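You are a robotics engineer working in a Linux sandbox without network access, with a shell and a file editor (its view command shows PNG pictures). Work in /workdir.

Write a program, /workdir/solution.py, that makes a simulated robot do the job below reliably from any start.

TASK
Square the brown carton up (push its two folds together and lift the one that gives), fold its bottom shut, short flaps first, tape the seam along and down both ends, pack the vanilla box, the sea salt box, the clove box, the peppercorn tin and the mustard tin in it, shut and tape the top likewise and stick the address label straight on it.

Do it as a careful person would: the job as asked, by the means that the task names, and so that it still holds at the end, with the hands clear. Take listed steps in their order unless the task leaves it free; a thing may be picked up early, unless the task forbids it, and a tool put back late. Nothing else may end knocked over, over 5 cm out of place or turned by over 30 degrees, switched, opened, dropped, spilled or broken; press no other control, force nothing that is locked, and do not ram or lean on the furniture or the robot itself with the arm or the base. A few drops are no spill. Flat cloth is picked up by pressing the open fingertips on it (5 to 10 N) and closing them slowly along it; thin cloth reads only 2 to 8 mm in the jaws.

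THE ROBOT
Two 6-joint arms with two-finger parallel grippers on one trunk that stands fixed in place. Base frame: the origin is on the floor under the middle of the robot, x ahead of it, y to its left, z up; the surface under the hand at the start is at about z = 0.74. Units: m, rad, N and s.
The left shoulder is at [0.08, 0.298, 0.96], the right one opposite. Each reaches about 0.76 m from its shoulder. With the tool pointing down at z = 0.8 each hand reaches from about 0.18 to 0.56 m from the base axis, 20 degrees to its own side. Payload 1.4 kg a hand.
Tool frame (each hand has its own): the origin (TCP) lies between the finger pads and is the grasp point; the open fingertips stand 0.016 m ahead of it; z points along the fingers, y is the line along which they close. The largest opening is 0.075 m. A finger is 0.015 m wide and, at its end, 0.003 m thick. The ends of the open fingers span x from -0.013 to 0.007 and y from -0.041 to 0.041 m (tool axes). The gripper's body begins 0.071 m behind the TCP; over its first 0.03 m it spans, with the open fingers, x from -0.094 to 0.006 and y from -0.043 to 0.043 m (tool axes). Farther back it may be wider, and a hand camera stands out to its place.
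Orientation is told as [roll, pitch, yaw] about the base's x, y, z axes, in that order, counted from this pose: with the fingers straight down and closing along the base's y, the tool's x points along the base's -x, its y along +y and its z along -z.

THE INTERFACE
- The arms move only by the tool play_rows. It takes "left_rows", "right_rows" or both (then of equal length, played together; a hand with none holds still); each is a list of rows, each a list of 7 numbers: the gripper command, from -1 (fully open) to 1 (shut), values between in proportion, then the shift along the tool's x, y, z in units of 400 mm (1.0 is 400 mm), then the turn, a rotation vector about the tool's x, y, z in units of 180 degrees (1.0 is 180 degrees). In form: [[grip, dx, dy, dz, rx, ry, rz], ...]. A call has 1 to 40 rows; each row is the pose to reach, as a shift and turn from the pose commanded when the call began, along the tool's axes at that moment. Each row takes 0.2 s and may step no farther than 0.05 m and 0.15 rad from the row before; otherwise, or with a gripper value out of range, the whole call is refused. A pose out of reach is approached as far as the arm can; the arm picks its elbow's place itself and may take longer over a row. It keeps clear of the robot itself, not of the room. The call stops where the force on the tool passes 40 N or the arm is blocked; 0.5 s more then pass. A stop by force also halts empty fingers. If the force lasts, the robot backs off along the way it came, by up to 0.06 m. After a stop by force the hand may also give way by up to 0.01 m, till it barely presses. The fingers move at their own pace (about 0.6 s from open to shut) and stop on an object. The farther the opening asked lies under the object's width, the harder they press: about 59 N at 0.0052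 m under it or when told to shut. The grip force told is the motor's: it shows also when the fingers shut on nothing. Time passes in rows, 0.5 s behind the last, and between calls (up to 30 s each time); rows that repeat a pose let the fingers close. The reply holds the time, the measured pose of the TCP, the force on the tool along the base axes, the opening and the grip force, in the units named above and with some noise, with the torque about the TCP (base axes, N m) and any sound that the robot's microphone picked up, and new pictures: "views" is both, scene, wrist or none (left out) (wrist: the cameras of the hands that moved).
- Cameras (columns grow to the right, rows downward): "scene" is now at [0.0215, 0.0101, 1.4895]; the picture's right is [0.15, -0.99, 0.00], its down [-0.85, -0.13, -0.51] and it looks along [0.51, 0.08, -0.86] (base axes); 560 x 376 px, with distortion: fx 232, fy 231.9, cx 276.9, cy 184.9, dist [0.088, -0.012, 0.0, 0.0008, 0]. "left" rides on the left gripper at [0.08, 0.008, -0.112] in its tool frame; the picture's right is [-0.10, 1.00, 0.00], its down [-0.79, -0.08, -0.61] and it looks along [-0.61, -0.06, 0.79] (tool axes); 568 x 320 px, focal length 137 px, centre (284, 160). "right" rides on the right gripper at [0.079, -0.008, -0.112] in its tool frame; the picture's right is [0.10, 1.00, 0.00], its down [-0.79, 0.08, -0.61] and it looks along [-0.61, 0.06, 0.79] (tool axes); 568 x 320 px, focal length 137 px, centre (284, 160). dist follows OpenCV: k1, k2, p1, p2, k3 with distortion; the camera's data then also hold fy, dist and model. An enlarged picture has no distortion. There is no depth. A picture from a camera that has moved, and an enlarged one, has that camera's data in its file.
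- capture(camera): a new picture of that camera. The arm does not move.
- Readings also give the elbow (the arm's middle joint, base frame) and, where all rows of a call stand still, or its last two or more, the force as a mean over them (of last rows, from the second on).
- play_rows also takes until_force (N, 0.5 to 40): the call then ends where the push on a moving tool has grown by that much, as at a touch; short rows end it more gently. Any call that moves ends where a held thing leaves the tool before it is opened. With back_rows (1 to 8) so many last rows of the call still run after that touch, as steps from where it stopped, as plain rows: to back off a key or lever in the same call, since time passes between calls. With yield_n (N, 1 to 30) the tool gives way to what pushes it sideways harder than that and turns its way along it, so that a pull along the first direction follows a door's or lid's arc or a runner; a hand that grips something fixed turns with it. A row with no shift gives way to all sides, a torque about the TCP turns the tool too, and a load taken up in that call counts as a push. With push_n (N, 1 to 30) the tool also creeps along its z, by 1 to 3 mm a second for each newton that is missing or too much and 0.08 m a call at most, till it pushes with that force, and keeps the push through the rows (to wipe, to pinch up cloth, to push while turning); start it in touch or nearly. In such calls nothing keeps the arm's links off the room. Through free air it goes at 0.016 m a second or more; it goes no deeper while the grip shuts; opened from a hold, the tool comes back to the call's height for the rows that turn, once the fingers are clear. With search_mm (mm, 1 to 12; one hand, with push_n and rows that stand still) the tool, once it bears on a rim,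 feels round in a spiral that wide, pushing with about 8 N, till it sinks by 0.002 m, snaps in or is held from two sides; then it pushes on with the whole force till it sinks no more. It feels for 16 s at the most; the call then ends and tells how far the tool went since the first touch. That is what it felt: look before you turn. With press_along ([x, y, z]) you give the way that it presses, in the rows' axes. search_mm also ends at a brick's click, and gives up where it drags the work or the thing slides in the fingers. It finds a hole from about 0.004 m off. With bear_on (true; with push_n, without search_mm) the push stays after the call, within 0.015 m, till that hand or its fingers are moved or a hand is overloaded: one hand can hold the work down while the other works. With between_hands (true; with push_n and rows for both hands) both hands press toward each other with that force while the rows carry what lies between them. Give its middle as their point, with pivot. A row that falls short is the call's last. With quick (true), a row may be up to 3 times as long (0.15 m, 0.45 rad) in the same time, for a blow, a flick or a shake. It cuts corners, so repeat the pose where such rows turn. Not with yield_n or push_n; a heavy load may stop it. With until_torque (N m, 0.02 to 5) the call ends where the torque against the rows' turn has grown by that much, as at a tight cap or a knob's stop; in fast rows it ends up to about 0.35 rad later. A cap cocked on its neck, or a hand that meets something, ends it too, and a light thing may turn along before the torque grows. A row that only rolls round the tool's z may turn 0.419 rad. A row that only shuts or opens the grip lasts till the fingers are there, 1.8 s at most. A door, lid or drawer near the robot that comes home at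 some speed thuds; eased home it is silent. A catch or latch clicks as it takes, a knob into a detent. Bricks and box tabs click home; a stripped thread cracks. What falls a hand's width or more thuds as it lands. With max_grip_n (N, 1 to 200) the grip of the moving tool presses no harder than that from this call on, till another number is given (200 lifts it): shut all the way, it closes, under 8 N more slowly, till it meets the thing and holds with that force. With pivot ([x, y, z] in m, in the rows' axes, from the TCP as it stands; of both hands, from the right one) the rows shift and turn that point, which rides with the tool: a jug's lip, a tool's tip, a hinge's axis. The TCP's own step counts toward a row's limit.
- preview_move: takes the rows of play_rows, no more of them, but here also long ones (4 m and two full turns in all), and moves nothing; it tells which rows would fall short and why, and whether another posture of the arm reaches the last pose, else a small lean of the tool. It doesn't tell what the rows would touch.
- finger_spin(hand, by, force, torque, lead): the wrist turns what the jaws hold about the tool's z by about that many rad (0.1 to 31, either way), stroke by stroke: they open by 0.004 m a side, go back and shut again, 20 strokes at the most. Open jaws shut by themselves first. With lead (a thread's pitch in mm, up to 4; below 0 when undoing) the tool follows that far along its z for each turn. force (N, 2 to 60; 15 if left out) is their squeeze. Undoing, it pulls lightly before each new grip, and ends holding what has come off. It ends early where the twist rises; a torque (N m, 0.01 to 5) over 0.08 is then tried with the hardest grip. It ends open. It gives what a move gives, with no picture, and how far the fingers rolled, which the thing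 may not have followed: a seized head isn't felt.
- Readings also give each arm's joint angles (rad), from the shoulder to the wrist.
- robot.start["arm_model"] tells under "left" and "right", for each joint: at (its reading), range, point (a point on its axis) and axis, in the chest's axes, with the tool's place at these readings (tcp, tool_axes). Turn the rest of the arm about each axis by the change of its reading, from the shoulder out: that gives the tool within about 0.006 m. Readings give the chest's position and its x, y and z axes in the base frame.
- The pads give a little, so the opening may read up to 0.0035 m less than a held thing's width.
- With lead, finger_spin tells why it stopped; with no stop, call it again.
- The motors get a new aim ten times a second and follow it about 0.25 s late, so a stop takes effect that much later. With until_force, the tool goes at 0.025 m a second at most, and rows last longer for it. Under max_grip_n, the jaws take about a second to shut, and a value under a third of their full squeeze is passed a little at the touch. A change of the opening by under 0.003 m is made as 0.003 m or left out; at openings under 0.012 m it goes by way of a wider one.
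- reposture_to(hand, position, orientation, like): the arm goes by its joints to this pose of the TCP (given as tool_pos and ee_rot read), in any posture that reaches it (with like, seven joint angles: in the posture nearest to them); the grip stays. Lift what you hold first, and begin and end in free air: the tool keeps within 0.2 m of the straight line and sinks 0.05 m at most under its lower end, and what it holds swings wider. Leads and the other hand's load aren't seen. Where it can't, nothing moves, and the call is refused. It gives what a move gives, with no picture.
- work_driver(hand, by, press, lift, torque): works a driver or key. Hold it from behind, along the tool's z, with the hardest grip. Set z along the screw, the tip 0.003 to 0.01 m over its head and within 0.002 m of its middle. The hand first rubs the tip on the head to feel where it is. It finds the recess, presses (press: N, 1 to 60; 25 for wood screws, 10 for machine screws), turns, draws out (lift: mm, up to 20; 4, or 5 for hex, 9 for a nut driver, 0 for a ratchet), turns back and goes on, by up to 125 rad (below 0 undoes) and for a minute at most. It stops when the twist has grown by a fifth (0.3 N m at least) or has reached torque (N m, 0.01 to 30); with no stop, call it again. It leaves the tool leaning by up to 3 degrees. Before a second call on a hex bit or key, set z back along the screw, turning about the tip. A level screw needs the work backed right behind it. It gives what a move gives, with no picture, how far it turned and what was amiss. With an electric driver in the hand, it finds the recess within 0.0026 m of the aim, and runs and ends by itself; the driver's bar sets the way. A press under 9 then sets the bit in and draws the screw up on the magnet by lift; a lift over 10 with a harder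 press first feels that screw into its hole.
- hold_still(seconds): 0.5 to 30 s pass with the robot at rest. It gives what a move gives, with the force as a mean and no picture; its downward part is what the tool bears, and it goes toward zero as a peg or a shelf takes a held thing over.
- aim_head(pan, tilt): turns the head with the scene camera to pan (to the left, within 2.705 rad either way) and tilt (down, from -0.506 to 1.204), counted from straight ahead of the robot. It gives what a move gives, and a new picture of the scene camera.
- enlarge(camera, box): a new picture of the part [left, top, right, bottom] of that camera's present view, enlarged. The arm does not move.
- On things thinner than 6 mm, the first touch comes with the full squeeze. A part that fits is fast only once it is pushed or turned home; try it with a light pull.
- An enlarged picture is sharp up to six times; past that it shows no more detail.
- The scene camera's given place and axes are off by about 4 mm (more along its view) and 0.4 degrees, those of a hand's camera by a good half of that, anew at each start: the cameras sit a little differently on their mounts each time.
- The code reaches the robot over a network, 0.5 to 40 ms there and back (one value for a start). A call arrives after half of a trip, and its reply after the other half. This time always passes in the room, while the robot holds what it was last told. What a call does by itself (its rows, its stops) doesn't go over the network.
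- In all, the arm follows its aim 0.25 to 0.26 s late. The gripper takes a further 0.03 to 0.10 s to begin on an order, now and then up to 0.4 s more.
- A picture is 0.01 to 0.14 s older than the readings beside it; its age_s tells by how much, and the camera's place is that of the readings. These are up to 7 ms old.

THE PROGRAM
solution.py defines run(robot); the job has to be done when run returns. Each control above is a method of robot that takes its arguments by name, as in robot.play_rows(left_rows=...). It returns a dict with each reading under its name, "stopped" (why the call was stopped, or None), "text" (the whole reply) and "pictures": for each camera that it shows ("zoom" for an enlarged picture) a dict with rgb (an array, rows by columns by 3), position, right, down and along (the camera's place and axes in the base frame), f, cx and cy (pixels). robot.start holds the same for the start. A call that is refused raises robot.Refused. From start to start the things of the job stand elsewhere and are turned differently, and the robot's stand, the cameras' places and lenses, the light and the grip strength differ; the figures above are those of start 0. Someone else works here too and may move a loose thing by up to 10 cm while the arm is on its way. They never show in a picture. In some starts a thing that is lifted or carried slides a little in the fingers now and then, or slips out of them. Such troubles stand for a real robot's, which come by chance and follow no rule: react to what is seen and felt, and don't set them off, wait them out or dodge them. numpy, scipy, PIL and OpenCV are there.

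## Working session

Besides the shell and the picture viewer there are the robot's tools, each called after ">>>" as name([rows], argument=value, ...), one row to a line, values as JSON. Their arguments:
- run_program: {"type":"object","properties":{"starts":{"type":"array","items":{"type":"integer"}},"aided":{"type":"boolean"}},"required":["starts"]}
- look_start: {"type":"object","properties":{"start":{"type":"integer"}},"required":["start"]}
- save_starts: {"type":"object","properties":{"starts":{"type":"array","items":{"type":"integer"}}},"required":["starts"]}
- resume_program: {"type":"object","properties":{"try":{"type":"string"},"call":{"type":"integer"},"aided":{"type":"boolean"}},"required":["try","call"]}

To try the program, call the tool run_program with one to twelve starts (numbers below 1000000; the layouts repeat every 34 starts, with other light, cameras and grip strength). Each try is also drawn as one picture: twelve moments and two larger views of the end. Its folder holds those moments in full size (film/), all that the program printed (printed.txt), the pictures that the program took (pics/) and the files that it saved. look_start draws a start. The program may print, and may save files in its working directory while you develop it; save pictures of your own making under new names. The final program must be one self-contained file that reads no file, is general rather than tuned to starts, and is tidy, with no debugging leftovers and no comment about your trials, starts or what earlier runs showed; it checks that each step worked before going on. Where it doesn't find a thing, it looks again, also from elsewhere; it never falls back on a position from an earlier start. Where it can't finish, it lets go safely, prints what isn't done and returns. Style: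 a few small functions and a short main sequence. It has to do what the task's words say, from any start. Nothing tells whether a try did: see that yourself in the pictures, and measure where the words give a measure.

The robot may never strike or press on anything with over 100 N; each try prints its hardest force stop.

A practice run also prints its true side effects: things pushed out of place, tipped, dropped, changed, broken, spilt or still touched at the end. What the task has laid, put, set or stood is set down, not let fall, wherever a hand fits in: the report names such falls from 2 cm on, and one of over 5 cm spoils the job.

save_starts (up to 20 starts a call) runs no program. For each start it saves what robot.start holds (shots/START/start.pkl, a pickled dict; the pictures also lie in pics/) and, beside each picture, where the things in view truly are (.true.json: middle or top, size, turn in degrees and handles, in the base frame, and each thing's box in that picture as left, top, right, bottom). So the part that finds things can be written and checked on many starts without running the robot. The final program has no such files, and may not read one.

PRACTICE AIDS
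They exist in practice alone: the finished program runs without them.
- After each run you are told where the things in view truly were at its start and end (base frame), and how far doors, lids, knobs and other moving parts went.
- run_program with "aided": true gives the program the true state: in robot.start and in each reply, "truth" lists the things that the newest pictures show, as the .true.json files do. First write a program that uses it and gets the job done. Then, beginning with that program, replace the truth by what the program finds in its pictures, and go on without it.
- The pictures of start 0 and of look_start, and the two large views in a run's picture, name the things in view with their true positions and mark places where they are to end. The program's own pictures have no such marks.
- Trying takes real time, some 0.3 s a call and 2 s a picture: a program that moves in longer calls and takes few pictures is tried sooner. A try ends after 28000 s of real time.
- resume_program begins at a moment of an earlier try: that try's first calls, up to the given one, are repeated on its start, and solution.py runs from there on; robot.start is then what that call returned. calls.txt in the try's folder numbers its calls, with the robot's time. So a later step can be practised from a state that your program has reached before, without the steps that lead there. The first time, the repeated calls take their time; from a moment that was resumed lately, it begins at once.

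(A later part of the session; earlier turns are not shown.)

```bash
cd /workdir; cat src/e_bench.py src/i_flaps.py src/j_tape.py
```

```text
# ---------------------------------------------------------------- the robot at its bench

DECK = [prism(block(vec(0, 0, 0.7), np.eye(3), (0.34, 0.9, 0.39)))]


class Bench(Body):
    """The robot with its cameras, and what it knows of the table."""

    def __init__(self, robot):
        super().__init__(robot)
        self.carton, self.items, self.gun, self.label, self.leaflet = Carton(), items(), tape_gun(), label_on_feeder(), leaflet()
        self.errors = {camera: np.zeros(6) for camera in ('scene', 'left', 'right')}
        self.eyes = {h.side: View(robot.start['pictures'][h.side]).carried(h.told(h.q), (np.zeros(3), np.eye(3))) for h in self.hands}
        self.scene, self.cast, self.packed, self.held = None, 1.0, [], {}
        self.low, self.high = vec(0.19, -0.8), vec(0.9, 0.8)
        self.site = self.slant = self.gun_home = self.gun_rest = None

    def things(self, *but):
        return [t for t in (self.leaflet, self.carton, self.gun, self.label, *self.items) if t.place is not None and t not in but]

    def boxes(self, *but):
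        """The table and what is on it, as obstacles."""
        return [upright(0.6, 0, (1.2, 2, 0.1), TABLE - 0.104)] + [box for thing in self.things(*but) for box in thing.boxes()]

    def inside(self, points):
        """How far points lie inside the edges of the table."""
        return np.minimum(points[..., :2] - self.low, self.high - points[..., :2]).min(-1)

    def travel(self, hand, point, boxes=None, speed=0.25):
        """Bring a hand through free air to a waypoint."""
        target, margin = (point['q'], 0) if 'q' in point else hand.solve(point['p'], point['R'])
        if margin < -0.01:
            raise Failed('the %s hand cannot reach %s' % (hand.side, point['p'].round(3)))
        opening = point.get('opening', hand.opening)
        boxes = (self.boxes() if boxes is None else boxes) + arm_boxes(self.hands[hand is self.left]) + TRUNK
        for last in (False, True):
            path = route(hand, target, boxes, max(opening, hand.opening))
            try:
                return self.move({hand: [way(q=q, opening=opening, push=np.zeros(3)) for q in path]}, speed)
            except Stopped:
                if last or len(hand.load):
                    raise

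    def approach(self, points, boxes=None):
        """Bring hands to waypoints, one after the other, and exactly there."""
        for hand, point in points.items():
            self.travel(hand, point, boxes)
        self.settle(*points)

    def park(self, *hands, wide=False):
        """Take hands to their own sides, out of the view of the carton or, if wide, of the whole table."""
        for hand in hands or self.hands:
            hand.tip = np.zeros(3)
            place = vec(0.25, 0.45 * hand.sign, 1.1) if wide else vec(0.32, 0.31 * hand.sign, 1.04)
            if np.linalg.norm(hand.pose(hand.goal)[0] - place) > 0.02:
                self.travel(hand, way(place, attitude(hand.sign * (30 if wide else -15), 45)))

    def unhidden(self, view):
        """A view without what the robot itself hides."""
        for hand in self.hands:
            centres, radii = arm_spheres(hand, hand.q, hand.width)
            apart = np.linalg.norm(centres - view.place, axis=1) > radii + 0.06
            apart[len(radii) - len(hand.load):] = False
            view = view.behind(centres[apart], radii[apart] + 0.006)
        return view.without(DECK)

    def zoom(self, points):
        """An enlarged scene picture that holds these points."""
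        pixels, size = self.scene.moved(self.errors['scene']).project(points.reshape(-1, 3)), vec(*self.scene.free.shape[::-1])
        low, high = np.nanmin(pixels, 0), np.nanmax(pixels, 0)
        half = size * np.clip(((high - low) / size).max(), 1 / 6, 1) / 2
        middle = np.clip((low + high) / 2, half, size - half)
        reply = self.robot.enlarge(camera='scene', box=np.concatenate([middle - half, middle + half]).round().astype(int).tolist())
        return self.unhidden(View(reply['pictures']['zoom'], self.cast).moved(self.errors['scene']))

    def close_up(self, thing, margin=0.04):
        """An enlarged scene picture of a thing alone."""
        corners = np.vstack([solid.reshape(-1, 3) for solid in thing.outline()])
        return self.alone(self.zoom(corners[:, None] + margin * grid((-1, 1), (-1, 1), [0])), thing)

    def glance(self, hand):
        """A picture from a hand's camera."""
        view = View(self.robot.capture(camera=hand.side)['pictures'][hand.side], self.cast)
        return self.unhidden(view.carried(hand.told(hand.q), forward(hand.base, hand.q)[:2]).moved(self.errors[hand.side]))

    def alone(self, view, thing):
        """A view without the other things."""
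        return view.without([solid for other in self.things(thing, *self.packed) for solid in other.outline()], 1)

    def views(self, side):
        """Views of the table: its half on one side, the other half, all of it, and what the hands see."""
        self.park(*[hand for hand in self.hands if not hand.push.any() and not len(hand.load)], wide=True)
        for xs, ys in [((0.2, 0.78), (-0.17, 0.62)), ((0.22, 0.85), (-0.68, -0.02))][::side] + [((0.18, 0.95), (-0.7, 0.7))]:
            yield self.zoom(grid(xs, ys, [0.76]))
        for hand in self.hands[::side]:
            if not hand.push.any() and not len(hand.load):
                self.travel(hand, way(vec(0.42, 0.28 * hand.sign, 1.04), attitude(0, 50)))
                view = self.glance(hand)
                self.park(hand, wide=True)
                yield view

    def seek(self, things, side):
        """Look over the table for some things, beginning on one side (1 is left), till each is found."""
        sure = {thing: 0.0 for thing in things}
        for count, view in enumerate(self.views(side)):
            for thing in things:
                place, quality = thing.find(self.alone(view, thing), self.low, self.high) if sure[thing] < 0.55 else (None, 0)
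                if quality > max(sure[thing], thing.least):
                    thing.place, sure[thing] = place, quality
            if min(sure.values()) > (0 if count else 0.55):
                return
        raise Lost('cannot find the ' + ' and the '.join(thing.name for thing in things if not sure[thing]))

    def sight(self, hand, thing):
        """Place a thing exactly with a hand's camera, and tell whether it is where it was thought to be."""
        view = self.alone(self.glance(hand), thing)
        image = thing.image(view, thing.place)
        place, met = thing.fit(view, image, thing.place)
        there = (met > 0.4 or met > 0.15 and view.contrast(image, thing.solids(place)) > 0.45) and np.linalg.norm(place[:2] - thing.place[:2]) < 0.02
        if there:
            thing.place = place
        return there

    @staticmethod
    def measure_carton(view, carton, shear, flaps):
        """Fit a carton to a view, with its shear and high flaps free by so many degrees; gives it and how well it fits."""
        shaped = lambda n: carton.but(place=n[:3], shear=n[3], low=n[4:8], high=n[8:])
        model = lambda n: [(view, shaped(n).solids())]
        guess = np.concatenate([carton.place, [carton.shear], carton.low, carton.high])
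        spread = np.concatenate([(0.02, 0.02, 10, shear), np.where((carton.low > 60) | (carton.shear > 170), 0.01, 2.5), np.full(4, flaps)])
        rough, _ = match(model, [carton.image(view, carton.place)], guess, spread, (0.03, 0.025, 0.02, 0.012, 0.008))
        numbers, met = match(model, [np.sqrt(np.maximum(warmth(view), 0.01))], guess, spread, (0.005, 0.004, 0.004), rough)
        return shaped(numbers), met[0]

    def see_carton(self, shear=None, flaps=4.0, doubts=()):
        """Take the hands away and look where the carton is and how it is bent; doubts are other angles that its high flaps may have."""
        def look():
            view = self.close_up(carton)
            fits = [self.measure_carton(view, carton.but(high=high), shear or (1.5 if carton.braced() else 8), flaps) for high in (carton.high, *doubts)]
            return max(fits, key=lambda fit: fit[1] + 0.04 * (fit is fits[0]))

        self.park()
        carton = self.carton
        measured, met = look()
        if met < 0.6:
            carton.yaws = carton.place[2] + np.arange(-48, 49, 6)
            self.seek([carton], 1)
            measured, met = look()
        if met < 0.55:
            raise Failed('the carton does not look as it should')
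        carton.place, carton.shear, carton.high = measured.place, measured.shear, measured.high
        return carton


# ---------------------------------------------------------------- the flaps

FAR, LEFT, NEAR, RIGHT = range(4)


def short_wall(hand):
    return LEFT if hand.sign > 0 else RIGHT


def flap_angle(carton, wall, point):
    """How far a high flap is bent in if a point lies on its outer face."""
    hinge, inward = carton.flap(wall, 0, 0.003, 0)
    return wrap(np.arctan2((point - hinge) @ inward, (point - hinge)[2]) / DEG - 60) + 60


def fold_short_flaps(bench, depth, seconds):
    """Bend both short flaps well past level and hold them there, so that they spring back to about level."""
    carton, routes = bench.carton, {}
    if carton.braced():
        steer(bench, bench.site)
    else:
        roll_over(bench, True)
    F = carton.frame()[1]
    for hand in bench.hands:
        hand.tip, wall, points = vec(0, 0, 0.016), short_wall(hand), []
        first = min(carton.high[wall], 70)
        for angle, off in [(first, 0.025), *[(angle, 0.004) for angle in np.linspace(first, depth, 20)]]:
            place, inward = carton.flap(wall, angle, off, 0.058)
            lean = np.interp(angle, [-30, 10, 90, 130, 150], [58, 45, 40, 32, 27])
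            points.append(way(place, F @ attitude(-90 * hand.sign, lean), push=inward * np.clip(angle / 35, 0, 3.5)))
        routes[hand] = suited(hand, points, 0.03, fixtures(bench), (-10, 0, 10), (0, 5))
    bench.approach({hand: dict(route[0], opening=0.03) for hand, route in routes.items()})
    bench.move({hand: route[1:-2] for hand, route in routes.items()}, 0.08)
    bench.track({hand: route[-2:] + route[-1:] for hand, route in routes.items()}, 3.0)
    bent = min(flap_angle(carton, short_wall(hand), hand.pose()[0]) for hand in routes)
    bench.wait(seconds)
    bench.move({hand: [way(point['p'], point['R'], push=np.zeros(3)) for point in route[:8:-2]] + [way(carton.at(0, 0.07 * hand.sign, 0.15))]
                for hand, route in routes.items()}, 0.1)
    carton.high[[LEFT, RIGHT]] = 0.63 * bent - 4
    if bent < depth - 20:
        raise Failed('the short flaps did not go in')


def spread_short_flaps(bench):
    """Bend the short flaps outward, to let the hand in."""
    carton, routes = steer(bench, bench.site), {}
    for hand in bench.hands:
        hand.tip, wall = vec(0, 0, 0.016), short_wall(hand)
        inside, axes = carton.flap(wall, carton.high[wall], -0.028)[0], carton.frame()[1] @ attitude(0, 25)
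        points = [way(inside + 0.035 * Z, axes), way(inside, axes)]
        for angle in np.linspace(carton.high[wall], -62, 9):
            place, inward = carton.flap(wall, angle, -0.006)
            points.append(way(place, axes, push=inward * np.clip(angle / 15, -3, 0)))
        routes[hand] = suited(hand, points, SHUT, fixtures(bench) + [beyond(hand, carton.place[1])], range(-30, 31, 15), (-10, 0, 10))
    bench.approach({hand: dict(route[0], opening=SHUT) for hand, route in routes.items()})
    bench.move({hand: route[1:] for hand, route in routes.items()}, 0.06)
    bench.wait(10)
    bench.move({hand: [way(point['p'], push=np.zeros(3)) for point in route[:2:-1] + route[:1]] for hand, route in routes.items()}, 0.1)
    carton.high[[LEFT, RIGHT]] = -32
    if bench.see_carton(flaps=12).high[[LEFT, RIGHT]].max() > -15:
        raise Failed('the short flaps did not stay spread')


def see_long_flaps(bench):
    """Look how far the long flaps are bent in, whatever was last done to them."""
    _, left, _, right = bench.carton.high
    doubts = [vec(far, left, near, right) for far, near in ((0, 0), (15, 0), (15, 15), (54, 0), (54, 25), (54, 54))]
    return bench.see_carton(flaps=8, doubts=doubts).high[[FAR, NEAR]]


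def long_flap_route(bench, hand):
    """Waypoints on which a hand folds its long flap: one in front of it, then one every 8.5 degrees from 5 to 90.
    It pushes level while the carton stands on its flaps, and well downward once it stands on its bottom."""
    carton, points, firm = bench.carton, [], bench.carton.low.min() > 60
    hand.tip, wall = FINGERTIP, FAR if hand is bench.left else NEAR
    opening = SHUT if wall == FAR else OPEN
    for i, angle in enumerate([min(carton.high[wall], 0), *np.linspace(5, 90, 11)]):
        off = 0.03 if i == 0 else np.interp(angle, [0, 45, 90], [0.008, 0.004, 0.002]) if wall == FAR else 0.003
        place, inward = carton.flap(wall, angle, off, np.interp(angle, [0, 30, 90], [0.062, 0.064, 0.056]) - 0.005 * (firm and wall == NEAR))
        push = 1.1 * carton.flap(wall, min(angle + 25, 90), 0)[1] if firm else inward * vec(1, 1, min(1, angle / 60))
        if wall == FAR:
            axes = attitude(-87, 59 + firm * np.interp(angle, [50, 90], [13, 0]))
        else:
            axes = carton.frame()[1] @ attitude(0, np.interp(angle, [10, 55], [48, 60]))
        points.append(way(place, axes, push=np.clip(angle / 4, 0, 5) * push, opening=opening))
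    return suited(hand, points, opening, fixtures(bench), range(-12, 13, 6) if wall == FAR else [0], range(-10, 11, 5))


def pressed_shut(bench, hand, force):
    """Press a long flap down, and feel that it lies level."""
    bench.move({hand: way(push=-force * Z)})
    if hand.pose()[0][2] > bench.carton.at(0, 0, HEIGHT / 2 + 0.016)[2] or hand.lag() > 0.03:
        raise Failed('a long flap did not close')
    bench.carton.high[FAR if hand is bench.left else NEAR] = 54


def fold_together(bench, routes):
    """Fold both long flaps at once, which does not push the carton sideways."""
    bench.approach({hand: route[0] for hand, route in routes.items()})
    bench.track({hand: route[1:] for hand, route in routes.items()}, give_up=0.03)
    bench.move({hand: way(push=-6.5 * Z) for hand in routes})


def cover_short_flaps(bench, routes):
    """Fold the far flap halfway while the open right hand keeps the short flaps down.
    That hand goes down nearly upright to pass the near flap's edge, and then leans back from the left one."""
    (left, right), carton = bench.hands, bench.carton
    over = lambda z, lean, force=0, x=-0.032: way(carton.at(x, 0, 0.05 + z), carton.frame()[1] @ attitude(0, lean), push=-force * Z)
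    plug = suited(right, [over(0.06, 14), over(0.018, 14), over(-0.012, 14, 5), over(-0.012, 14, 5), over(-0.012, 27, 5),
                          over(0.02, 27), over(0.04, 27), over(0.1, 27, x=-0.05)], OPEN, fixtures(bench), leans=(0, 3, 6))
    bench.approach({right: dict(plug[0], opening=OPEN), left: routes[left][0]})
    bench.move({right: plug[1]}, 0.06)
    bench.track({right: plug[2:5]}, 6.0, np.diag([0, 0, 1.0]))
    if right.pose()[0][2] > plug[4]['p'][2] + 0.011:
        raise Failed('the short flaps do not go down')
    bench.track({left: routes[left][1:8]}, give_up=0.03)
    bench.move({left: way(left.pose()[0], push=carton.frame()[1] @ vec(-2.5, 0, -5))})
    bench.move({right: plug[5:] + [way(carton.at(-0.11, 0, 0.16), routes[right][0]['R']), routes[right][0]]}, 0.09)
    bench.settle(right)


def fold_in_turn(bench, routes):
    """Fold the far flap, and then the near one while the left hand holds the carton down."""
    (left, right), covered = bench.hands, bench.carton.high[FAR] > 40
    if covered:
        bench.approach({hand: route[0] for hand, route in routes.items()})
    else:
        cover_short_flaps(bench, routes)
    bench.track({left: routes[left][1 if covered else 8:]}, give_up=0.03)
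    pressed_shut(bench, left, 11)
    bench.track({right: routes[right][1:]}, give_up=0.03)


def fold_long_flaps(bench):
    """Fold both long flaps over the short ones, and hold them till their creases have set."""
    carton = steer(bench, bench.slant)
    routes = {hand: long_flap_route(bench, hand) for hand in bench.hands[::-1]}
    try:
        (fold_in_turn if carton.low.min() > 60 else fold_together)(bench, routes)
        for hand in routes:
            pressed_shut(bench, hand, 6.5)
        bench.wait(30)
    finally:
        bench.move({hand: [way(hand.pose()[0], push=np.zeros(3))] + [way(point['p']) for point in route[-2:5:-2] if point['p'][2] > hand.pose()[0][2]]
                    + [way(carton.at(0.07 * hand.sign, 0, 0.15))] for hand, route in routes.items()}, 0.1)
        angles = see_long_flaps(bench)
    if angles.min() < 35:
        raise Failed('the long flaps sprang open')


def shut_flaps(bench, depth, seconds):
    """Fold the short flaps, unless the long ones already stand over them, and then the long ones."""
    if bench.carton.high[[FAR, NEAR]].max() < 10:
        fold_short_flaps(bench, depth, seconds)
    fold_long_flaps(bench)


# ---------------------------------------------------------------- the tape

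GUN_MASS, GUN_CENTRE, ROLLER = 0.5, vec(0.02, -0.005, 0.029), vec(0.1415, -0.0505, 0.029)
GUN_SPHERES = np.array([[*vec(0.035, 0.009, 0.029) + rz(a) @ (0.03 * X), 0.028] for a in range(0, 360, 60)] + [[0.1, -0.035, 0.029, 0.028]]
                       + [[0.1415, -0.0505, z, 0.013] for z in (0.013, 0.045)] + [[u, -0.0173, 0.029, 0.016] for u in (-0.14, -0.11, -0.03)])
TAPING = vec(-0.052, -0.0173, 0.025), attitude(0, 8, 180)


def carrying(lean):
    return vec(-0.07, -0.0173, 0.025), attitude(0, lean)


def hold_gun(hand, hold, point=np.zeros(3), lifted=False):
    """Let a point of the gun be the hand's tip; hold is the tool's place and axes in the gun's frame."""
    place, axes = hold
    hand.tip, hand.centre, hand.mass = (point - place) @ axes, (GUN_CENTRE - place) @ axes, GUN_MASS * lifted
    hand.load = np.column_stack([(GUN_SPHERES[:, :3] - place) @ axes, GUN_SPHERES[:, 3]])[:len(GUN_SPHERES) * lifted]


def rate_gun(bench, hold, places, lift):
    hold_gun(bench.right, hold)
    origins = (places * vec(1, 1, 0) + TABLE * Z)[:, None] + np.outer((0, lift), Z)
    return rate(bench.right, origins, (rz(places[:, 2]) @ hold[1])[:, None], 0.06, bench.boxes(bench.gun, bench.carton, *bench.items))


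def choose_gun_rest(bench):
    """Choose where the gun is laid between the grip that fetches it and the one that tapes with it."""
    places = grid(np.arange(0.3, 0.53, 0.02), np.arange(-0.58, -0.27, 0.02), range(40, 101, 10))
    centres = (places * vec(1, 1, 0) + TABLE * Z)[:, None] + GUN_SPHERES[:, :3] @ np.swapaxes(rz(places[:, 2]), 1, 2)
    room = np.min([distance(centres, box) - GUN_SPHERES[:, 3] for box in bench.label.boxes() + [site_zone(bench)]], (0, 2))
    score = rate_gun(bench, TAPING, places, 0.12) + np.minimum(rate_gun(bench, carrying(26), places, 0.07), 2)
    score += 150 * np.minimum(room - 0.025, 0) + 150 * np.minimum(bench.inside(centres[:, :7]).min(1) - 0.025, 0)
    bench.gun_rest = places[(score - 3 * np.linalg.norm((places - bench.gun.place)[:, :2], axis=1)).argmax()]


def roller(carton, y, z, tilt, along=0.0, up=0.0):
    """A waypoint for the gun's roller, from the middle of the seam, with the gun tilted back and pushing along the seam and up."""
    F = carton.frame()[1]
    return way(carton.at(0, y, 0.054 + z), F @ rx(-tilt) @ ry(90) @ rx(180) @ TAPING[1], push=F @ vec(0, along, up))


def choose_slant(bench):
    """Choose where the carton stands for the long flaps and the tape, so that the gun gets down both of its ends."""
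    places = bench.site * vec(1, 1, 0) + grid(np.arange(-0.01, 0.08, 0.015), np.arange(-0.045, 0.03, 0.015), range(59, 75, 3))
    stations = (-0.135, -0.05, 3), (-0.135, 0.06, 8), (-0.02, 0.012, 0), (0.102, 0.012, 25), (0.13, 0, 55), (0.1205, -0.052, 55), (0.15, -0.04, 30)
    hold_gun(bench.right, TAPING, ROLLER, True)
    score = np.zeros(len(places))
    for low in (0.0, 90.0):
        paths = [[roller(bench.carton.but(place=place, standing=True, low=np.full(4, low)), *station) for station in stations] for place in places]
        score += rate(bench.right, *(np.array([[point[k] for point in path] for path in paths]) for k in 'pR'), 0.022, bench.boxes(bench.gun, bench.carton, *bench.items))
    hold_gun(bench.right, TAPING)
    score += 100 * np.minimum(bench.inside(places) - 0.125, 0) - (((places - vec(0.465, 0, 65)) / vec(0.07, 0.07, 12)) ** 2).sum(1)
    bench.slant = places[score.argmax()]


def take_gun(bench, hold, lift):
    """Grip the gun by its handle and lift it."""
    hand, gun = bench.right, bench.gun
    hold_gun(hand, hold)
    bench.approach({hand: way(gun.at(0, 0, 0.07), gun.frame()[1] @ hold[1], opening=0.06)})
    if not bench.sight(hand, gun):
        raise Failed('the tape gun is not where it was')
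    bench.move({hand: [way(gun.at(0, 0, 0.04), gun.frame()[1] @ hold[1]), way(gun.at(0, 0, 0))]}, 0.08)
    if hand.lag() < 0.014:
        bench.move({hand: way(opening=SHUT, rows=5)}, max_grip_n=200)
    if abs(hand.width - 0.021) > 0.005:
        bench.move({hand: [way(opening=0.06, rows=3), way(gun.at(0, 0, 0.07))]}, 0.1)
        raise Failed('the hand did not get the tape gun')
    hold_gun(hand, hold, lifted=True)
    bench.held[hand], bench.gun_home = hold, gun.place if bench.gun_home is None else bench.gun_home
    bench.move({hand: way(gun.at(0, 0, lift))}, 0.08)


def lay_gun(bench, place, lift):
    """Lay the gun down at a place."""
    hand, gun, hold = bench.right, bench.gun, bench.held[bench.right]
    origin, R = gun.frame(place)
    hold_gun(hand, hold, lifted=True)
    bench.travel(hand, way(origin + lift * Z, R @ hold[1]), bench.boxes(gun), 0.12)
    bench.settle(hand)
    bench.move({hand: way(origin + 0.006 * Z)}, 0.08)
    hold_gun(hand, hold)
    gun.place = place
    del bench.held[hand]
    bench.move({hand: [way(origin, rows=3), way(opening=0.06, rows=4), way(origin + 0.08 * Z)]}, 0.1)


def carry_gun(bench, gun, place):
    """Move the gun to another place on the table, and see that it lies there."""
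    for _ in range(3):
        if (np.abs(wrap(gun.place - place)) < vec(0.015, 0.015, 8)).all():
            return
        hold = carrying(max(range(10, 51, 8), key=lambda lean: rate_gun(bench, carrying(lean), np.array([gun.place, place]), 0.07).min() - lean / 60))
        take_gun(bench, hold, 0.07)
        lay_gun(bench, place, 0.07)
        if not bench.sight(bench.right, gun):
            raise Failed('the tape gun does not lie where it was put')


def hold_flaps(bench, x, y, axes, opening, force):
    """Press on the long flaps with the left hand."""
    hand, carton = bench.left, bench.carton
    hand.tip = vec(0, 0, 0.016)
    above, down = suited(hand, [way(carton.at(x, y, z), axes) for z in (0.12 if x == 0 else 0.08, 0.056)], opening, fixtures(bench), (-10, 0, 10), (-5, 0, 5, 10)[:4 if x else 2])
    bench.approach({hand: dict(above, opening=opening)})
    bench.move({hand: [dict(down, push=-0.6 * force * Z * (x == 0)), way(push=-force * Z)]}, 0.05)
    if hand.pose()[0][2] > down['p'][2] + 0.012:
        raise Failed('the long flaps do not stay down')


def lift_off(bench, hand):
    bench.move({hand: [way(hand.pose()[0], push=np.zeros(3)), way(hand.pose()[0] + 0.04 * Z)]}, 0.06)


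def bracing(bench, along, force):
    """A waypoint for the left hand where it is, pushing along the seam and down."""
    return way(push=bench.carton.frame()[1] @ vec(0, along, -force))


def start_strip(bench, gun):
    """Press the tape's end to the far end wall, and roll it up that wall and along half of the seam."""
    (left, right), carton, at = bench.hands, bench.carton, lambda *station: roller(bench.carton, *station)
    if right not in bench.held:
        carry_gun(bench, gun, bench.gun_rest)
        take_gun(bench, TAPING, 0.12)
    hold_gun(right, TAPING, ROLLER, True)
    bench.travel(right, at(-0.135, 0.06, 8), bench.boxes(gun), 0.12)
    bench.move({right: [at(-0.14, 0.03, 3), way(rows=2)]}, 0.06)
    bench.settle(right)
    bench.move({right: [at(-0.137, -0.048, 3), at(-0.1205, -0.048, 3)]}, 0.04)
    bench.move({right: [at(-0.1205, -0.048, 3, 8.5), way(rows=3), at(-0.1205, -0.006, 3, 8.5)], left: bracing(bench, -4, 16)}, 0.04)
    slid = (right.pose()[0] - right.pose(right.goal)[0]) @ carton.frame()[1] @ Y
    carton.place = carton.place + rz(carton.place[2]) @ Y * max(slid - 0.01, 0)
    bench.heard = ''
    bench.move({right: [at(-0.1205, 0, 3, 2), at(-0.115, 0.02, 3), at(-0.095, 0.02, 0), at(-0.095, 0.012, 0, 0, -7), at(-0.02, 0.012, 0, 0, -7)],
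                left: bracing(bench, 0, 12)}, 0.04)
    if 'rip' not in bench.sounds():
        bench.move({right: at(-0.02, 0.05, 0)}, 0.05)
        raise Failed('the tape did not stick')


def finish_strip(bench):
    """Roll the tape along the rest of the seam and down the near end wall, and cut it by tilting the gun."""
    (left, right), at = bench.hands, lambda *station: roller(bench.carton, *station)
    bench.move({right: [at(0.05, 0.012, 5, 0, -7), at(0.102, 0.012, 25, 0, -7), at(0.105, 0.012, 25), at(0.128, 0.012, 45), at(0.131, -0.02, 55)]}, 0.04)
    if right.lag() > 0.008:
        bench.move({right: at(0.131, -0.02, 55)})
        bench.settle(right)
    bench.move({right: [at(0.1205, -0.02, 55), at(0.1205, -0.02, 55, -8)], left: [way(), bracing(bench, 4.5, 18)]}, 0.03)
    bench.heard = ''
    bench.move({right: at(0.1205, -0.052, 55, -8)}, 0.04)
    for tilt in (45, 38, 30, 22, 14):
        if 'snap' not in bench.sounds():
            bench.move({right: at(0.1205, -0.052, tilt, -8)}, 0.03)
    bench.move({right: [way(push=np.zeros(3)), at(0.15, -0.04, 30)], left: bracing(bench, 0, 10)}, 0.04)
    bench.move({right: [at(0.15, 0.05, 20), at(-0.1, 0.08, 10)]}, 0.1)
    if 'snap' not in bench.sounds():
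        raise Failed('the tape was not cut')


def taped(bench):
    """Whether the tape's deeper colour shows all along the seam and well down the near end."""
    carton = bench.carton
    view, top = bench.close_up(carton), HEIGHT / 2 + BOARD
    line = [(y, top) for y in np.linspace(-0.09, 0.095, 12)] + [(LENGTH / 2 + BOARD, top - down) for down in (0.018, 0.026, 0.034)]
    depth = cv2.cvtColor(cv2.GaussianBlur(view.rgb, (0, 0), 1.5), cv2.COLOR_RGB2HSV)[..., 1]
    across = view.sample(depth, view.project(np.array([[carton.at(x, y, z) for x in (-0.055, 0.055, -0.008, 0.008)] for y, z in line])))
    return (across[:, 2:].max(1) - across[:, :2].min(1) > 0.13).all()


def tape_seam(bench):
    """Tape the seam between the long flaps, and down both ends."""
    left = bench.left
    insist(bench, carry_gun, bench.gun, bench.gun_rest)
    see_long_flaps(bench)
    carton = steer(bench, bench.slant)
    hold_flaps(bench, 0, 0.06, carton.frame()[1] @ attitude(-90, 37), 0.05, 12)
    carton.high[:] = 90
    insist(bench, start_strip, bench.gun, keep=True)
    bench.move({left: [way(push=np.zeros(3)), way(carton.at(0, 0.08, 0.084))]}, 0.05)
    hold_flaps(bench, 0.053, 0.03, attitude(-92, 68), 0.02, 14)
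    finish_strip(bench)
    lay_gun(bench, bench.gun_rest, 0.12)
    lift_off(bench, left)
    bench.see_carton(flaps=0.01)
    if not taped(bench):
        raise Failed('the tape does not cover the seam')
```

```bash
cd /workdir; cat src/k_label.py src/l_main.py src/g_items.py
```

```text
# ---------------------------------------------------------------- the label

PINCH, PINCHED = vec(-0.003, 0, 0.016), np.column_stack([Z, -X, -Y])
LABEL_END, PEEL = vec(-0.047, 0, 0.075), np.array([(-0.038, 0, 0.005), (0, 0, -0.001), (-0.03, 0, 0.01), (-0.06, 0, 0.11)])


def find_label(view, end, axes, spread):
    """Fit the label to a view, near a guess of its pinched end and its axes; spread is how far
    it may be shifted along these and turned about two of them. Gives end and axes, or None."""
    pose = lambda n: (end + axes @ n[:3], axes @ rz(n[3]) @ ry(n[4]))
    sheet = lambda end, axes: [prism(block(end + axes @ (0.047 * X), axes, (0.114, 0.076, 0.0004)))]
    image = view.closed(white(view), end, 0.008)
    numbers, met = match(lambda n: [(view, sheet(*pose(n)))], [image], np.zeros(5), np.array(spread), (0.02, *CLOSING_IN))
    return pose(numbers) if met[0] > 0.45 and view.contrast(image, sheet(*pose(numbers))) > 0.3 else None


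def label_in_scene(bench, end, axes, spread):
    return find_label(bench.zoom(end + grid((-0.06, 0.15), (-0.08, 0.08), [0]) @ axes.T), end, axes, spread)


def peeling(bench, carton):
    """The best tool axes, in the label's frame, for pinching and peeling it beside a carton, with their score."""
    bench.right.tip, g, F = PINCH, grid((-8, 0, 8), (45, 52, 60)), bench.label.frame()[1]
    axes, places = attitude(g[:, 0], g[:, 1], -90), np.broadcast_to(bench.label.at(*LABEL_END) + PEEL @ F.T, (len(g), 4, 3))
    score = rate(bench.right, places, F @ axes[:, None].repeat(4, 1), 0.04, bench.boxes(bench.carton) + carton.boxes(), 0.03)
    score += (g[:, 1] - 60) / 40 - np.abs(g[:, 0]) / 16
    return score.max(), axes[score.argmax()]


def take_label(bench, label, deeper):
    """Pinch the end of the label that stands out of the feeder, and peel it off."""
    hand, axes, end, F = bench.right, peeling(bench, bench.carton)[1], label.at(*LABEL_END), label.frame()[1]
    bench.approach({hand: way(end + F @ PEEL[0], F @ axes, opening=0.04)})
    seen = find_label(bench.alone(bench.glance(hand), label), end, F, (0.01, 0.01, 0.008, 10, 0.01))
    if not seen:
        raise Failed('the label is not where it was')
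    at, off, up = (way(seen[0] + seen[1] @ (step + deeper * X), seen[1] @ axes) for step in PEEL[1:])
    bench.move({hand: at}, 0.05)
    bench.settle(hand)
    bench.move({hand: [way(opening=0.02, rows=3), way(opening=SHUT, rows=5)]})
    if hand.width > 0.003:
        bench.move({hand: [way(opening=0.03, rows=3), off]}, 0.05)
        raise Failed('the fingers met the feeder')
    bench.move({hand: [off, up]}, 0.05)


def on_flap(carton, y, z):
    """A point over the middle line of the label's place on the near top flap."""
    return carton.at(-0.027, y, 0.0535 + z)


def labelling(bench, carton, askew=0.0):
    """The best way for the right hand to roll the label down from its far end on: a score and waypoints."""
    angles, leans = vec(60, 40, 30, 20, 10, 0) * DEG, vec(65, 60, 55, 50)
    places = np.array([on_flap(carton, 0.094 * np.cos(a) - 0.057, 0.005 + 0.094 * np.sin(a)) for a in angles])
    axes = np.repeat(carton.frame()[1] @ attitude(-90, leans, -90)[:, None] @ ry(askew), len(places), 1)
    score = rate(bench.right, np.broadcast_to(places, axes.shape[:-1]), axes, 0.02, fixtures(bench)) - (65 - leans) / 20
    return score.max(), [way(p, R) for p, R in zip(places, axes[score.argmax()])]


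def wiping(bench, carton):
    """The best way for the left hand down on the label's far end, clear of the right hand, and along the label: a score and waypoints."""
    bench.left.tip, g = vec(0, 0, 0.016), grid(range(-180, -149, 5), range(50, 69, 6))
    places = np.array([on_flap(carton, y, z) for y, z in ((-0.045, 0.04), (-0.045, 0.003), (0.05, 0.003))])
    axes = np.repeat(carton.frame()[1] @ attitude(g[:, 0], g[:, 1])[:, None], len(places), 1)
    score = rate(bench.left, np.broadcast_to(places, axes.shape[:-1]), axes, SHUT, fixtures(bench)) - (((g - (-180, 56)) / 20) ** 2).sum(1)
    return score.max(), [way(p, R) for p, R in zip(places, axes[score.argmax()])]


def choose_labelling_place(bench):
    """Choose where the carton stands to be labelled, if possible where it is."""
    places = bench.carton.place + grid(vec(-0.04, -0.02, 0), vec(-0.06, -0.04, -0.02, 0, 0.02), vec(0, 7, 14, 21))
    room = np.min([distance(places * vec(1, 1, 0) + 0.8 * Z, box) for box in fixtures(bench)[1:]], 0)
    cartons = [bench.carton.but(place=place) for place in places]
    score = np.array([min(peeling(bench, carton)[0], 1.5) + min(labelling(bench, carton)[0], 2.4) + min(wiping(bench, carton)[0], 2.2) for carton in cartons])
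    score += 100 * np.minimum(room - 0.16, 0) + 100 * np.minimum(bench.inside(places) - 0.11, 0) - np.abs(places - bench.carton.place) @ vec(8, 8, 0.02)
    return places[score.argmax()]


def fetch_label(bench, label, depths):
    """Bring the label over the carton and see how it lies in the fingers; gives the waypoints that roll it down."""
    hand = bench.right
    take_label(bench, label, next(depths))
    hand.load = np.array([[-0.003 + x, 0, z, 0.02] for x in (-0.025, 0.025) for z in (0.046, 0.096)])
    bench.approach({hand: labelling(bench, bench.carton)[1][0]})
    end, R = hand.pose()
    seen = label_in_scene(bench, end, R @ PINCHED, (0.005, 0.005, 0.002, 5, 8))
    if not seen:
        hand.load = np.zeros((0, 4))
        raise Failed('the hand did not get the label')
    hand.tip, across = PINCH + (seen[0] - end) @ R * vec(1, 0, 1), seen[1][:, 1] @ R
    return labelling(bench, bench.carton, np.arctan2(-across[2], -across[0]) / DEG)[1]


def stick_label(bench, arc):
    """Lay the label on the near top flap, along the seam, and wipe it on."""
    (left, right), carton = bench.hands, bench.carton
    F = carton.frame()[1]
    bench.move({right: arc}, 0.04)
    right.load = np.zeros((0, 4))
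    above, down, end = wiping(bench, carton)[1]
    bench.approach({left: dict(above, opening=SHUT)})
    bench.move({left: [down, way(push=-9 * Z, rows=3)]}, 0.05)
    free = arc[-1]['p'] + 0.01 * arc[-1]['R'][:, 1] * np.sign(arc[-1]['R'][2, 1])
    bench.move({right: [way(free, opening=0.02, rows=4), way(free + 0.04 * F @ Y), way(free + F @ vec(-0.09, 0.05, 0.04))]}, 0.05)
    bench.park(right)
    bench.move({left: end}, 0.04)
    lift_off(bench, left)
    bench.see_carton()
    axes = carton.frame()[1] @ rz(-90)
    seen = label_in_scene(bench, on_flap(carton, 0.047, 0), axes, (0.015, 0.01, 0.001, 8, 0.01))
    if not seen or seen[1][:, 0] @ axes[:, 0] < np.cos(8 * DEG):
        raise Failed('the label does not lie straight on the carton')


# ---------------------------------------------------------------- the job

def let_go(bench, keep=False):
    """Stop pushing and set down what is held; if keep, the left hand and the gun stay as they are."""
    for hand, held in list(bench.held.items()):
        bench.move({hand: way(opening=SHUT, rows=6)})
        if hand.width < 0.008:
            if isinstance(held, Grip) and bench.carton.standing and distance(hand.pose()[0] * vec(1, 1, 0), upright(*bench.carton.place[:2], (WIDTH, LENGTH, 0))) < 0.001:
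                bench.packed.append(held.thing)
            hand.load, hand.mass = np.zeros((0, 4)), 0.0
            del bench.held[hand]
        elif isinstance(held, Grip):
            boxes = bench.boxes(held.thing)
            points = held.setting(*free_spots(bench, hand, held.thing, [site_zone(bench)]), boxes, hand.base)[1]
            bench.approach({hand: points[0]}, boxes)
            lay(bench, held, points[1], held.width + 0.02, points[:1])
        elif not keep:
            lay_gun(bench, bench.gun_rest if held is TAPING else bench.gun.place, 0.08)
    hands = [hand for hand in bench.hands[keep:] if hand not in bench.held]
    if hands:
        bench.move({hand: way(hand.pose()[0] + 0.008 * vec(1, hand.sign, 1), push=np.zeros(3)) for hand in hands})
        bench.park(*hands)


def insist(bench, step, *details, keep=False):
    """Do a step; where it goes wrong, let go, look for the thing that it is about, and try again."""
    for attempt in range(5):
        try:
            if attempt:
                let_go(bench, keep)
                if details and isinstance(details[0], Thing) and details[0] not in bench.packed and bench.right not in bench.held:
                    bench.seek(details[:1], 1 if details[0] in bench.items else -1)
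            return step(bench, *details)
        except Failed as trouble:
            if attempt == 4:
                raise
            print('Trying again:', trouble)


def prepare(bench):
    insist(bench, survey)
    insist(bench, calibrate, np.random.default_rng(0))
    choose_site(bench)
    choose_slant(bench)
    choose_gun_rest(bench)
    make_room(bench, squaring_zone(bench))


def square_carton(bench):
    insist(bench, square_up, itertools.cycle((18, 22, 25)))
    insist(bench, roll_over, True)


def shut_bottom(bench):
    insist(bench, shut_flaps, 150, 60)


def tape_carton(bench):
    insist(bench, tape_seam)


def pack_goods(bench):
    insist(bench, steer, bench.site)
    insist(bench, roll_over, False)
    insist(bench, roll_over, True)
    insist(bench, spread_short_flaps)
    for thing in bench.items:
        insist(bench, pack, thing)


def shut_top(bench):
    insist(bench, shut_flaps, 132, 30)


def put_gun_back(bench):
    insist(bench, carry_gun, bench.gun, bench.gun_home)


def label_carton(bench):
    insist(bench, steer, choose_labelling_place(bench))
    stick_label(bench, insist(bench, fetch_label, bench.label, iter((0, 0.003, -0.003, 0.006, 0))))


STEPS = [('looking over the table', prepare), ('squaring the carton', square_carton), ('shutting its bottom', shut_bottom),
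         ('taping its bottom', tape_carton), ('packing it', pack_goods), ('shutting its top', shut_top), ('taping its top', tape_carton),
         ('putting the tape gun back', put_gun_back), ('sticking the label on', label_carton)]


def run(robot):
    bench, steps = Bench(robot), list(STEPS)
    try:
        while steps:
            steps[0][1](bench)
            steps.pop(0)
    except (Failed, robot.Refused) as trouble:
        print('Stopped: %s. Not done: %s.' % (trouble, ', '.join(name for name, _ in steps)))
    try:
        let_go(bench)
    except (Failed, robot.Refused) as trouble:
        print('The hands are not clear: %s.' % trouble)


# ---------------------------------------------------------------- the goods

class Grip:
    """How a hand holds one of the goods: the tool's axes and place in the frame of that thing."""

    def __init__(self, hand, thing, side, lean, back=0.0):
        self.hand, self.thing, self.side, self.width = hand, thing, side, thing.size[1 - side // 90]
        self.axes, self.place = attitude(side, lean), max(thing.size[2] - 0.008, 0.023) * Z - back * thing.size * rz(side)[:, 0]
        self.opening = min(OPEN, self.width + 0.03)

    def best(self, places, axes, opening, boxes, cost):
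        """Of some paths of the tool, the best one: its score and its waypoints."""
        self.hand.tip = np.zeros(3)
        axes = np.broadcast_to(axes, places.shape + (3,))
        between = np.concatenate([places, (places[:, 1:] + places[:, :-1]) / 2], 1), np.concatenate([axes, axes[:, 1:]], 1)
        score = rate(self.hand, *between, opening, boxes) - cost
        return score.max(), [way(p, R) for p, R in zip(places[score.argmax()], axes[score.argmax()])]

    def taking(self, boxes, slack=(0,)):
        """The way down to the thing and up with it; the jaws may meet it askew by the angles in slack."""
        thing = self.thing
        g = grid(range(0, 360, 15) if thing.round else (0, 180), [0] if thing.round else slack, slack)
        frames = rz(thing.place[2] + g[:, 0])
        axes = rz(g[:, 1]) @ frames @ turn(rz(self.side) @ X, g[:, 2] * DEG) @ self.axes
        down = thing.frame()[0] + frames @ self.place + 0.01 * np.abs(np.sin(g[:, 2:] * DEG)) * Z
        farther = inverse(self.hand.base, down + 0.015 * unit(down - self.hand.base), axes, self.hand.offset)[1]
        cost = ((g[:, 1:] / 16) ** 2).sum(1) + 50 * max(0, self.width - 0.054) + 10 * np.maximum(-farther, 0)
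        return self.best(np.stack([down + 0.03 * Z - 0.04 * axes[..., 2], down, down + 0.05 * Z], 1), axes[:, None], self.opening, boxes, cost)

    def setting(self, spots, worth, boxes, toward):
        """The way down to one of some spots on the table, if possible with the thing's length toward a point."""
        g = grid(range(len(spots)), range(0, 360, 20))
        spots, worth, frames = spots[g[:, 0].astype(int)], worth[g[:, 0].astype(int)], rz(g[:, 1])
        askew = wrap(g[:, 1] - np.arctan2(*(spots - toward).T[1::-1]) / DEG, 180) * (not self.thing.round)
        down = spots + frames @ self.place
        return self.best(np.stack([down + 0.05 * Z, down], 1), (frames @ self.axes)[:, None], self.width + 0.02, boxes, (askew / 50) ** 2 - worth)

    def stowing(self, carton, boxes):
        """The way down into the carton, over its floor to the thing's slot and down, and a first step back."""
        thing, height = self.thing, vec(1, 0.7, 0.4, 0.15, 0.055, 0.05, 0, 0.15)
        g = grid((-100, -90, -80, 80, 90, 100) if thing.round else (-90, 90), (-12, -6, 0, 6, 12), range(-18, 19, 6), (0, 15, 30))
        frames = carton.frame()[1] @ rx(g[:, 1]) @ ry(g[:, 2]) @ rz(g[:, 0])
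        floor = np.array([carton.at(*xy, 0.006 - HEIGHT / 2) for xy in [thing.entry] * 5 + [thing.slot] * 3])
        middles = floor + ((np.abs(frames[:, 2]) @ thing.size / 2)[:, None] + 0.19 * height)[..., None] * Z
        frames = turn(unit(np.cross(floor[0] - self.hand.base, Z)), g[:, 3:] * height ** 2 * DEG) @ frames[:, None]
        places = middles + frames @ (self.place - thing.size[2] / 2 * Z)
        boxes = [box for box in boxes if box[2] > TABLE + 0.012]
        return self.best(places, frames @ self.axes, self.width + 0.008, boxes, ((g[:, 1:3] / 25) ** 2).sum(1) + g[:, 3] / 200)

    def frame(self, p, R):
        """Where the thing is when the tool is at a pose."""
        return p - R @ self.axes.T @ self.place, R @ self.axes.T

    def holds(self):
        return abs(self.hand.width - self.width) < 0.007


def pick(bench, grip, points):
    """Take one of the goods, after a last look at where it stands."""
    hand, thing, before = grip.hand, grip.thing, grip.thing.place
    bench.approach({hand: dict(points[0], opening=grip.opening)})
    if not bench.sight(hand, thing):
        raise Failed('the %s is not where it was' % thing.name)
    shift, twist = vec(*(thing.place - before)[:2], 0), rz((thing.place - before)[2] * (not thing.round))
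    above, down, up = (way(point['p'] + shift, twist @ point['R']) for point in points)
    bench.move({hand: [above, down]}, 0.08)
    if hand.lag() < 0.014:
        bench.move({hand: way(opening=SHUT, rows=6)}, max_grip_n=16)
    if not grip.holds() or hand.opening:
        bench.move({hand: [way(opening=grip.opening, rows=3), above]}, 0.1)
        raise Failed('the hand did not get the %s' % thing.name)
    corners = grid(*[(-0.5, 0, 0.5)] * 3) * thing.size + thing.size[2] / 2 * Z
    hand.load = np.column_stack([(corners - grip.place) @ grip.axes, np.full(27, 0.002)])
    bench.held[hand] = grip
    bench.move({hand: up}, 0.1)


def lay(bench, grip, down, opening, back):
    """Set what a hand holds down at a waypoint, let go and draw back."""
    hand = grip.hand
    bench.move({hand: dict(down, push=-1.5 * Z)}, 0.07)
    if not grip.holds():
        raise Failed('the %s slipped from the hand' % grip.thing.name)
    origin, R = grip.frame(*hand.pose())
    grip.thing.place = vec(*origin[:2], np.arctan2(R[1, 0], R[0, 0]) / DEG)
    hand.load = np.zeros((0, 4))
    del bench.held[hand]
    bench.move({hand: [way(opening=opening, push=np.zeros(3), rows=4)] + back}, 0.12)


def free_spots(bench, hand, thing, zone):
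    """Places on the table for a thing, clear of the others and handy for packing, and what each is worth."""
    spots = grid(np.arange(0.22, 0.7, 0.02), np.arange(-0.2, 0.7, 0.02), [TABLE])
    radius = 0.006 + 0.42 * np.linalg.norm(thing.size[:2])
    apart = lambda boxes: np.min([distance(spots + 0.005 * Z, box) for box in boxes], 0) - radius
    room, reach = apart(bench.boxes(thing)[1:]), np.linalg.norm((spots - bench.left.base)[:, :2], axis=1)
    worth = 30 * np.minimum(room, 0.045) - 60 * np.clip(0.02 - apart(zone), 0, 0.1) - 15 * np.maximum(np.abs(reach - 0.34) - 0.08, 0) - 1.35
    worth -= 25 * np.maximum(0.33 - spots[:, 0], 0)
    good = (room > 0.012) & (bench.inside(spots) > radius + 0.01) & (np.linalg.norm((spots - hand.base)[:, :2], axis=1) < 0.68)
    best = np.flatnonzero(good)[np.argsort(-worth[good])[:60:3]]
    return spots[best], worth[best]


def shift(bench, thing, zone):
    """Move one of the goods to a better place on the table, out of a zone."""
    boxes, plans = bench.boxes(thing), []
    for hand in bench.hands:
        spots, worth = free_spots(bench, hand, thing, zone)
        for side, lean, back in itertools.product((0, 90) if 0.055 < thing.size[0] < 0.07 else [0], (0, 10, 20, 30, 40, 50, 55, 60), [0] if thing.round else (0, 0.3, -0.3)):
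            grip = Grip(hand, thing, side, lean, back)
            score, taking = grip.taking(boxes, range(-30, 31, 10))
            if len(spots) and score > max([-15] + [plan[0] - 3 for plan in plans]):
                more, setting = grip.setting(spots, worth, boxes, bench.left.base)
                plans.append((score + more - lean / 100 - 3 * abs(back), grip, taking, setting))
    score, grip, taking, setting = max(plans, key=lambda plan: plan[0], default=(-99,) * 4)
    if score < -20:
        raise Failed('no hand can move the ' + thing.name)
    if np.linalg.norm(setting[1]['p'] - taking[1]['p']) < 0.015:
        return
    bench.park(bench.hands[grip.hand is bench.left], wide=True)
    pick(bench, grip, taking)
    bench.approach({grip.hand: setting[0]}, boxes)
    lay(bench, grip, setting[1], grip.width + 0.02, setting[:1])


def plan_packing(bench, thing, carton):
    """The best grip that takes a thing from the table into a carton: how far it falls short of the ideal, the grip and the way to the thing."""
    boxes, plans = bench.boxes(thing, bench.carton) + carton.boxes(), []
    for lean in (-20, -10, 0, 5, 10, 15, 20, 30, 40, 50):
        grip = Grip(bench.left, thing, 0, lean)
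        plans.append((grip.stowing(carton, carton.boxes())[0], grip, *grip.taking(boxes)))
    ideal = max(plan[0] for plan in plans) + 1.5
    return min(((ideal - stowing - min(score, 1.5), grip, taking) for stowing, grip, score, taking in plans), key=lambda plan: plan[0])


def make_room(bench, zone):
    """Move the goods that stand in a zone, or where they could not be packed from."""
    ready = bench.carton.but(place=bench.site, shear=90.0, standing=True, low=np.full(4, 90.0), high=vec(0, -30, 0, -30))
    for thing in sorted(bench.items, key=lambda thing: -thing.place[1]):
        for _ in range(2):
            near = min(distance(thing.solids()[0], box).min() for box in zone) < 0.005
            if not near and plan_packing(bench, thing, ready)[0] < 1.0:
                break
            insist(bench, shift, thing, zone)


def in_fingers(bench, grip):
    """Correct a grip by how the thing shows between the fingers."""
    def slid(numbers):
        other = copy.copy(grip)
        other.axes, other.place = grip.axes @ ry(numbers[2]), grip.place + grip.axes @ vec(numbers[0], 0, numbers[1])
        return other

    def model(numbers):
        origin, R = slid(numbers).frame(*grip.hand.pose())
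        return [(view, [origin + form(box) @ R.T for form, box in grip.thing.parts])]

    view = bench.glance(grip.hand)
    image = view.closed(grip.thing.colour(view).astype(np.float32), grip.hand.pose()[0], 0.008)
    numbers, met = match(model, [image], np.zeros(3), vec(0.006, 0.004, 6), (0.014, 0.01, 0.006, 0.004, 0.004))
    return slid(numbers) if met[0] > 0.5 else grip


def stow(bench, grip, path):
    """Lower what a hand holds into its slot or, where it lands on something there, a little beside it."""
    hand = grip.hand
    for aside in 0.012 * np.array([0 * X, -Y, Y, -X, X]):
        points = [way(point['p'] + aside, point['R']) for point in path]
        bench.move({hand: points[1:6]}, 0.07)
        if hand.pose()[0][2] < points[5]['p'][2] + 0.012:
            bench.settle(hand)
            return lay(bench, grip, points[6], grip.width + 0.008, points[7:] + points[2::-1])
    bench.move({hand: points[2::-1]}, 0.07)
    raise Failed('the %s finds no room in the carton' % grip.thing.name)


def pack(bench, thing):
    """Put one of the goods into the open carton."""
    if thing in bench.packed:
        return
    carton = bench.see_carton()
    if plan_packing(bench, thing, carton)[0] > 1.6:
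        shift(bench, thing, [site_zone(bench)])
    shortfall, grip, taking = plan_packing(bench, thing, carton)
    if shortfall > 10:
        raise Failed('no grip takes the %s into the carton' % thing.name)
    boxes = bench.boxes(thing)
    pick(bench, grip, taking)
    bench.approach({grip.hand: grip.stowing(carton, boxes)[1][0]}, boxes)
    grip = bench.held[grip.hand] = in_fingers(bench, grip)
    stow(bench, grip, grip.stowing(carton, boxes)[1])
    bench.packed.append(thing)
```

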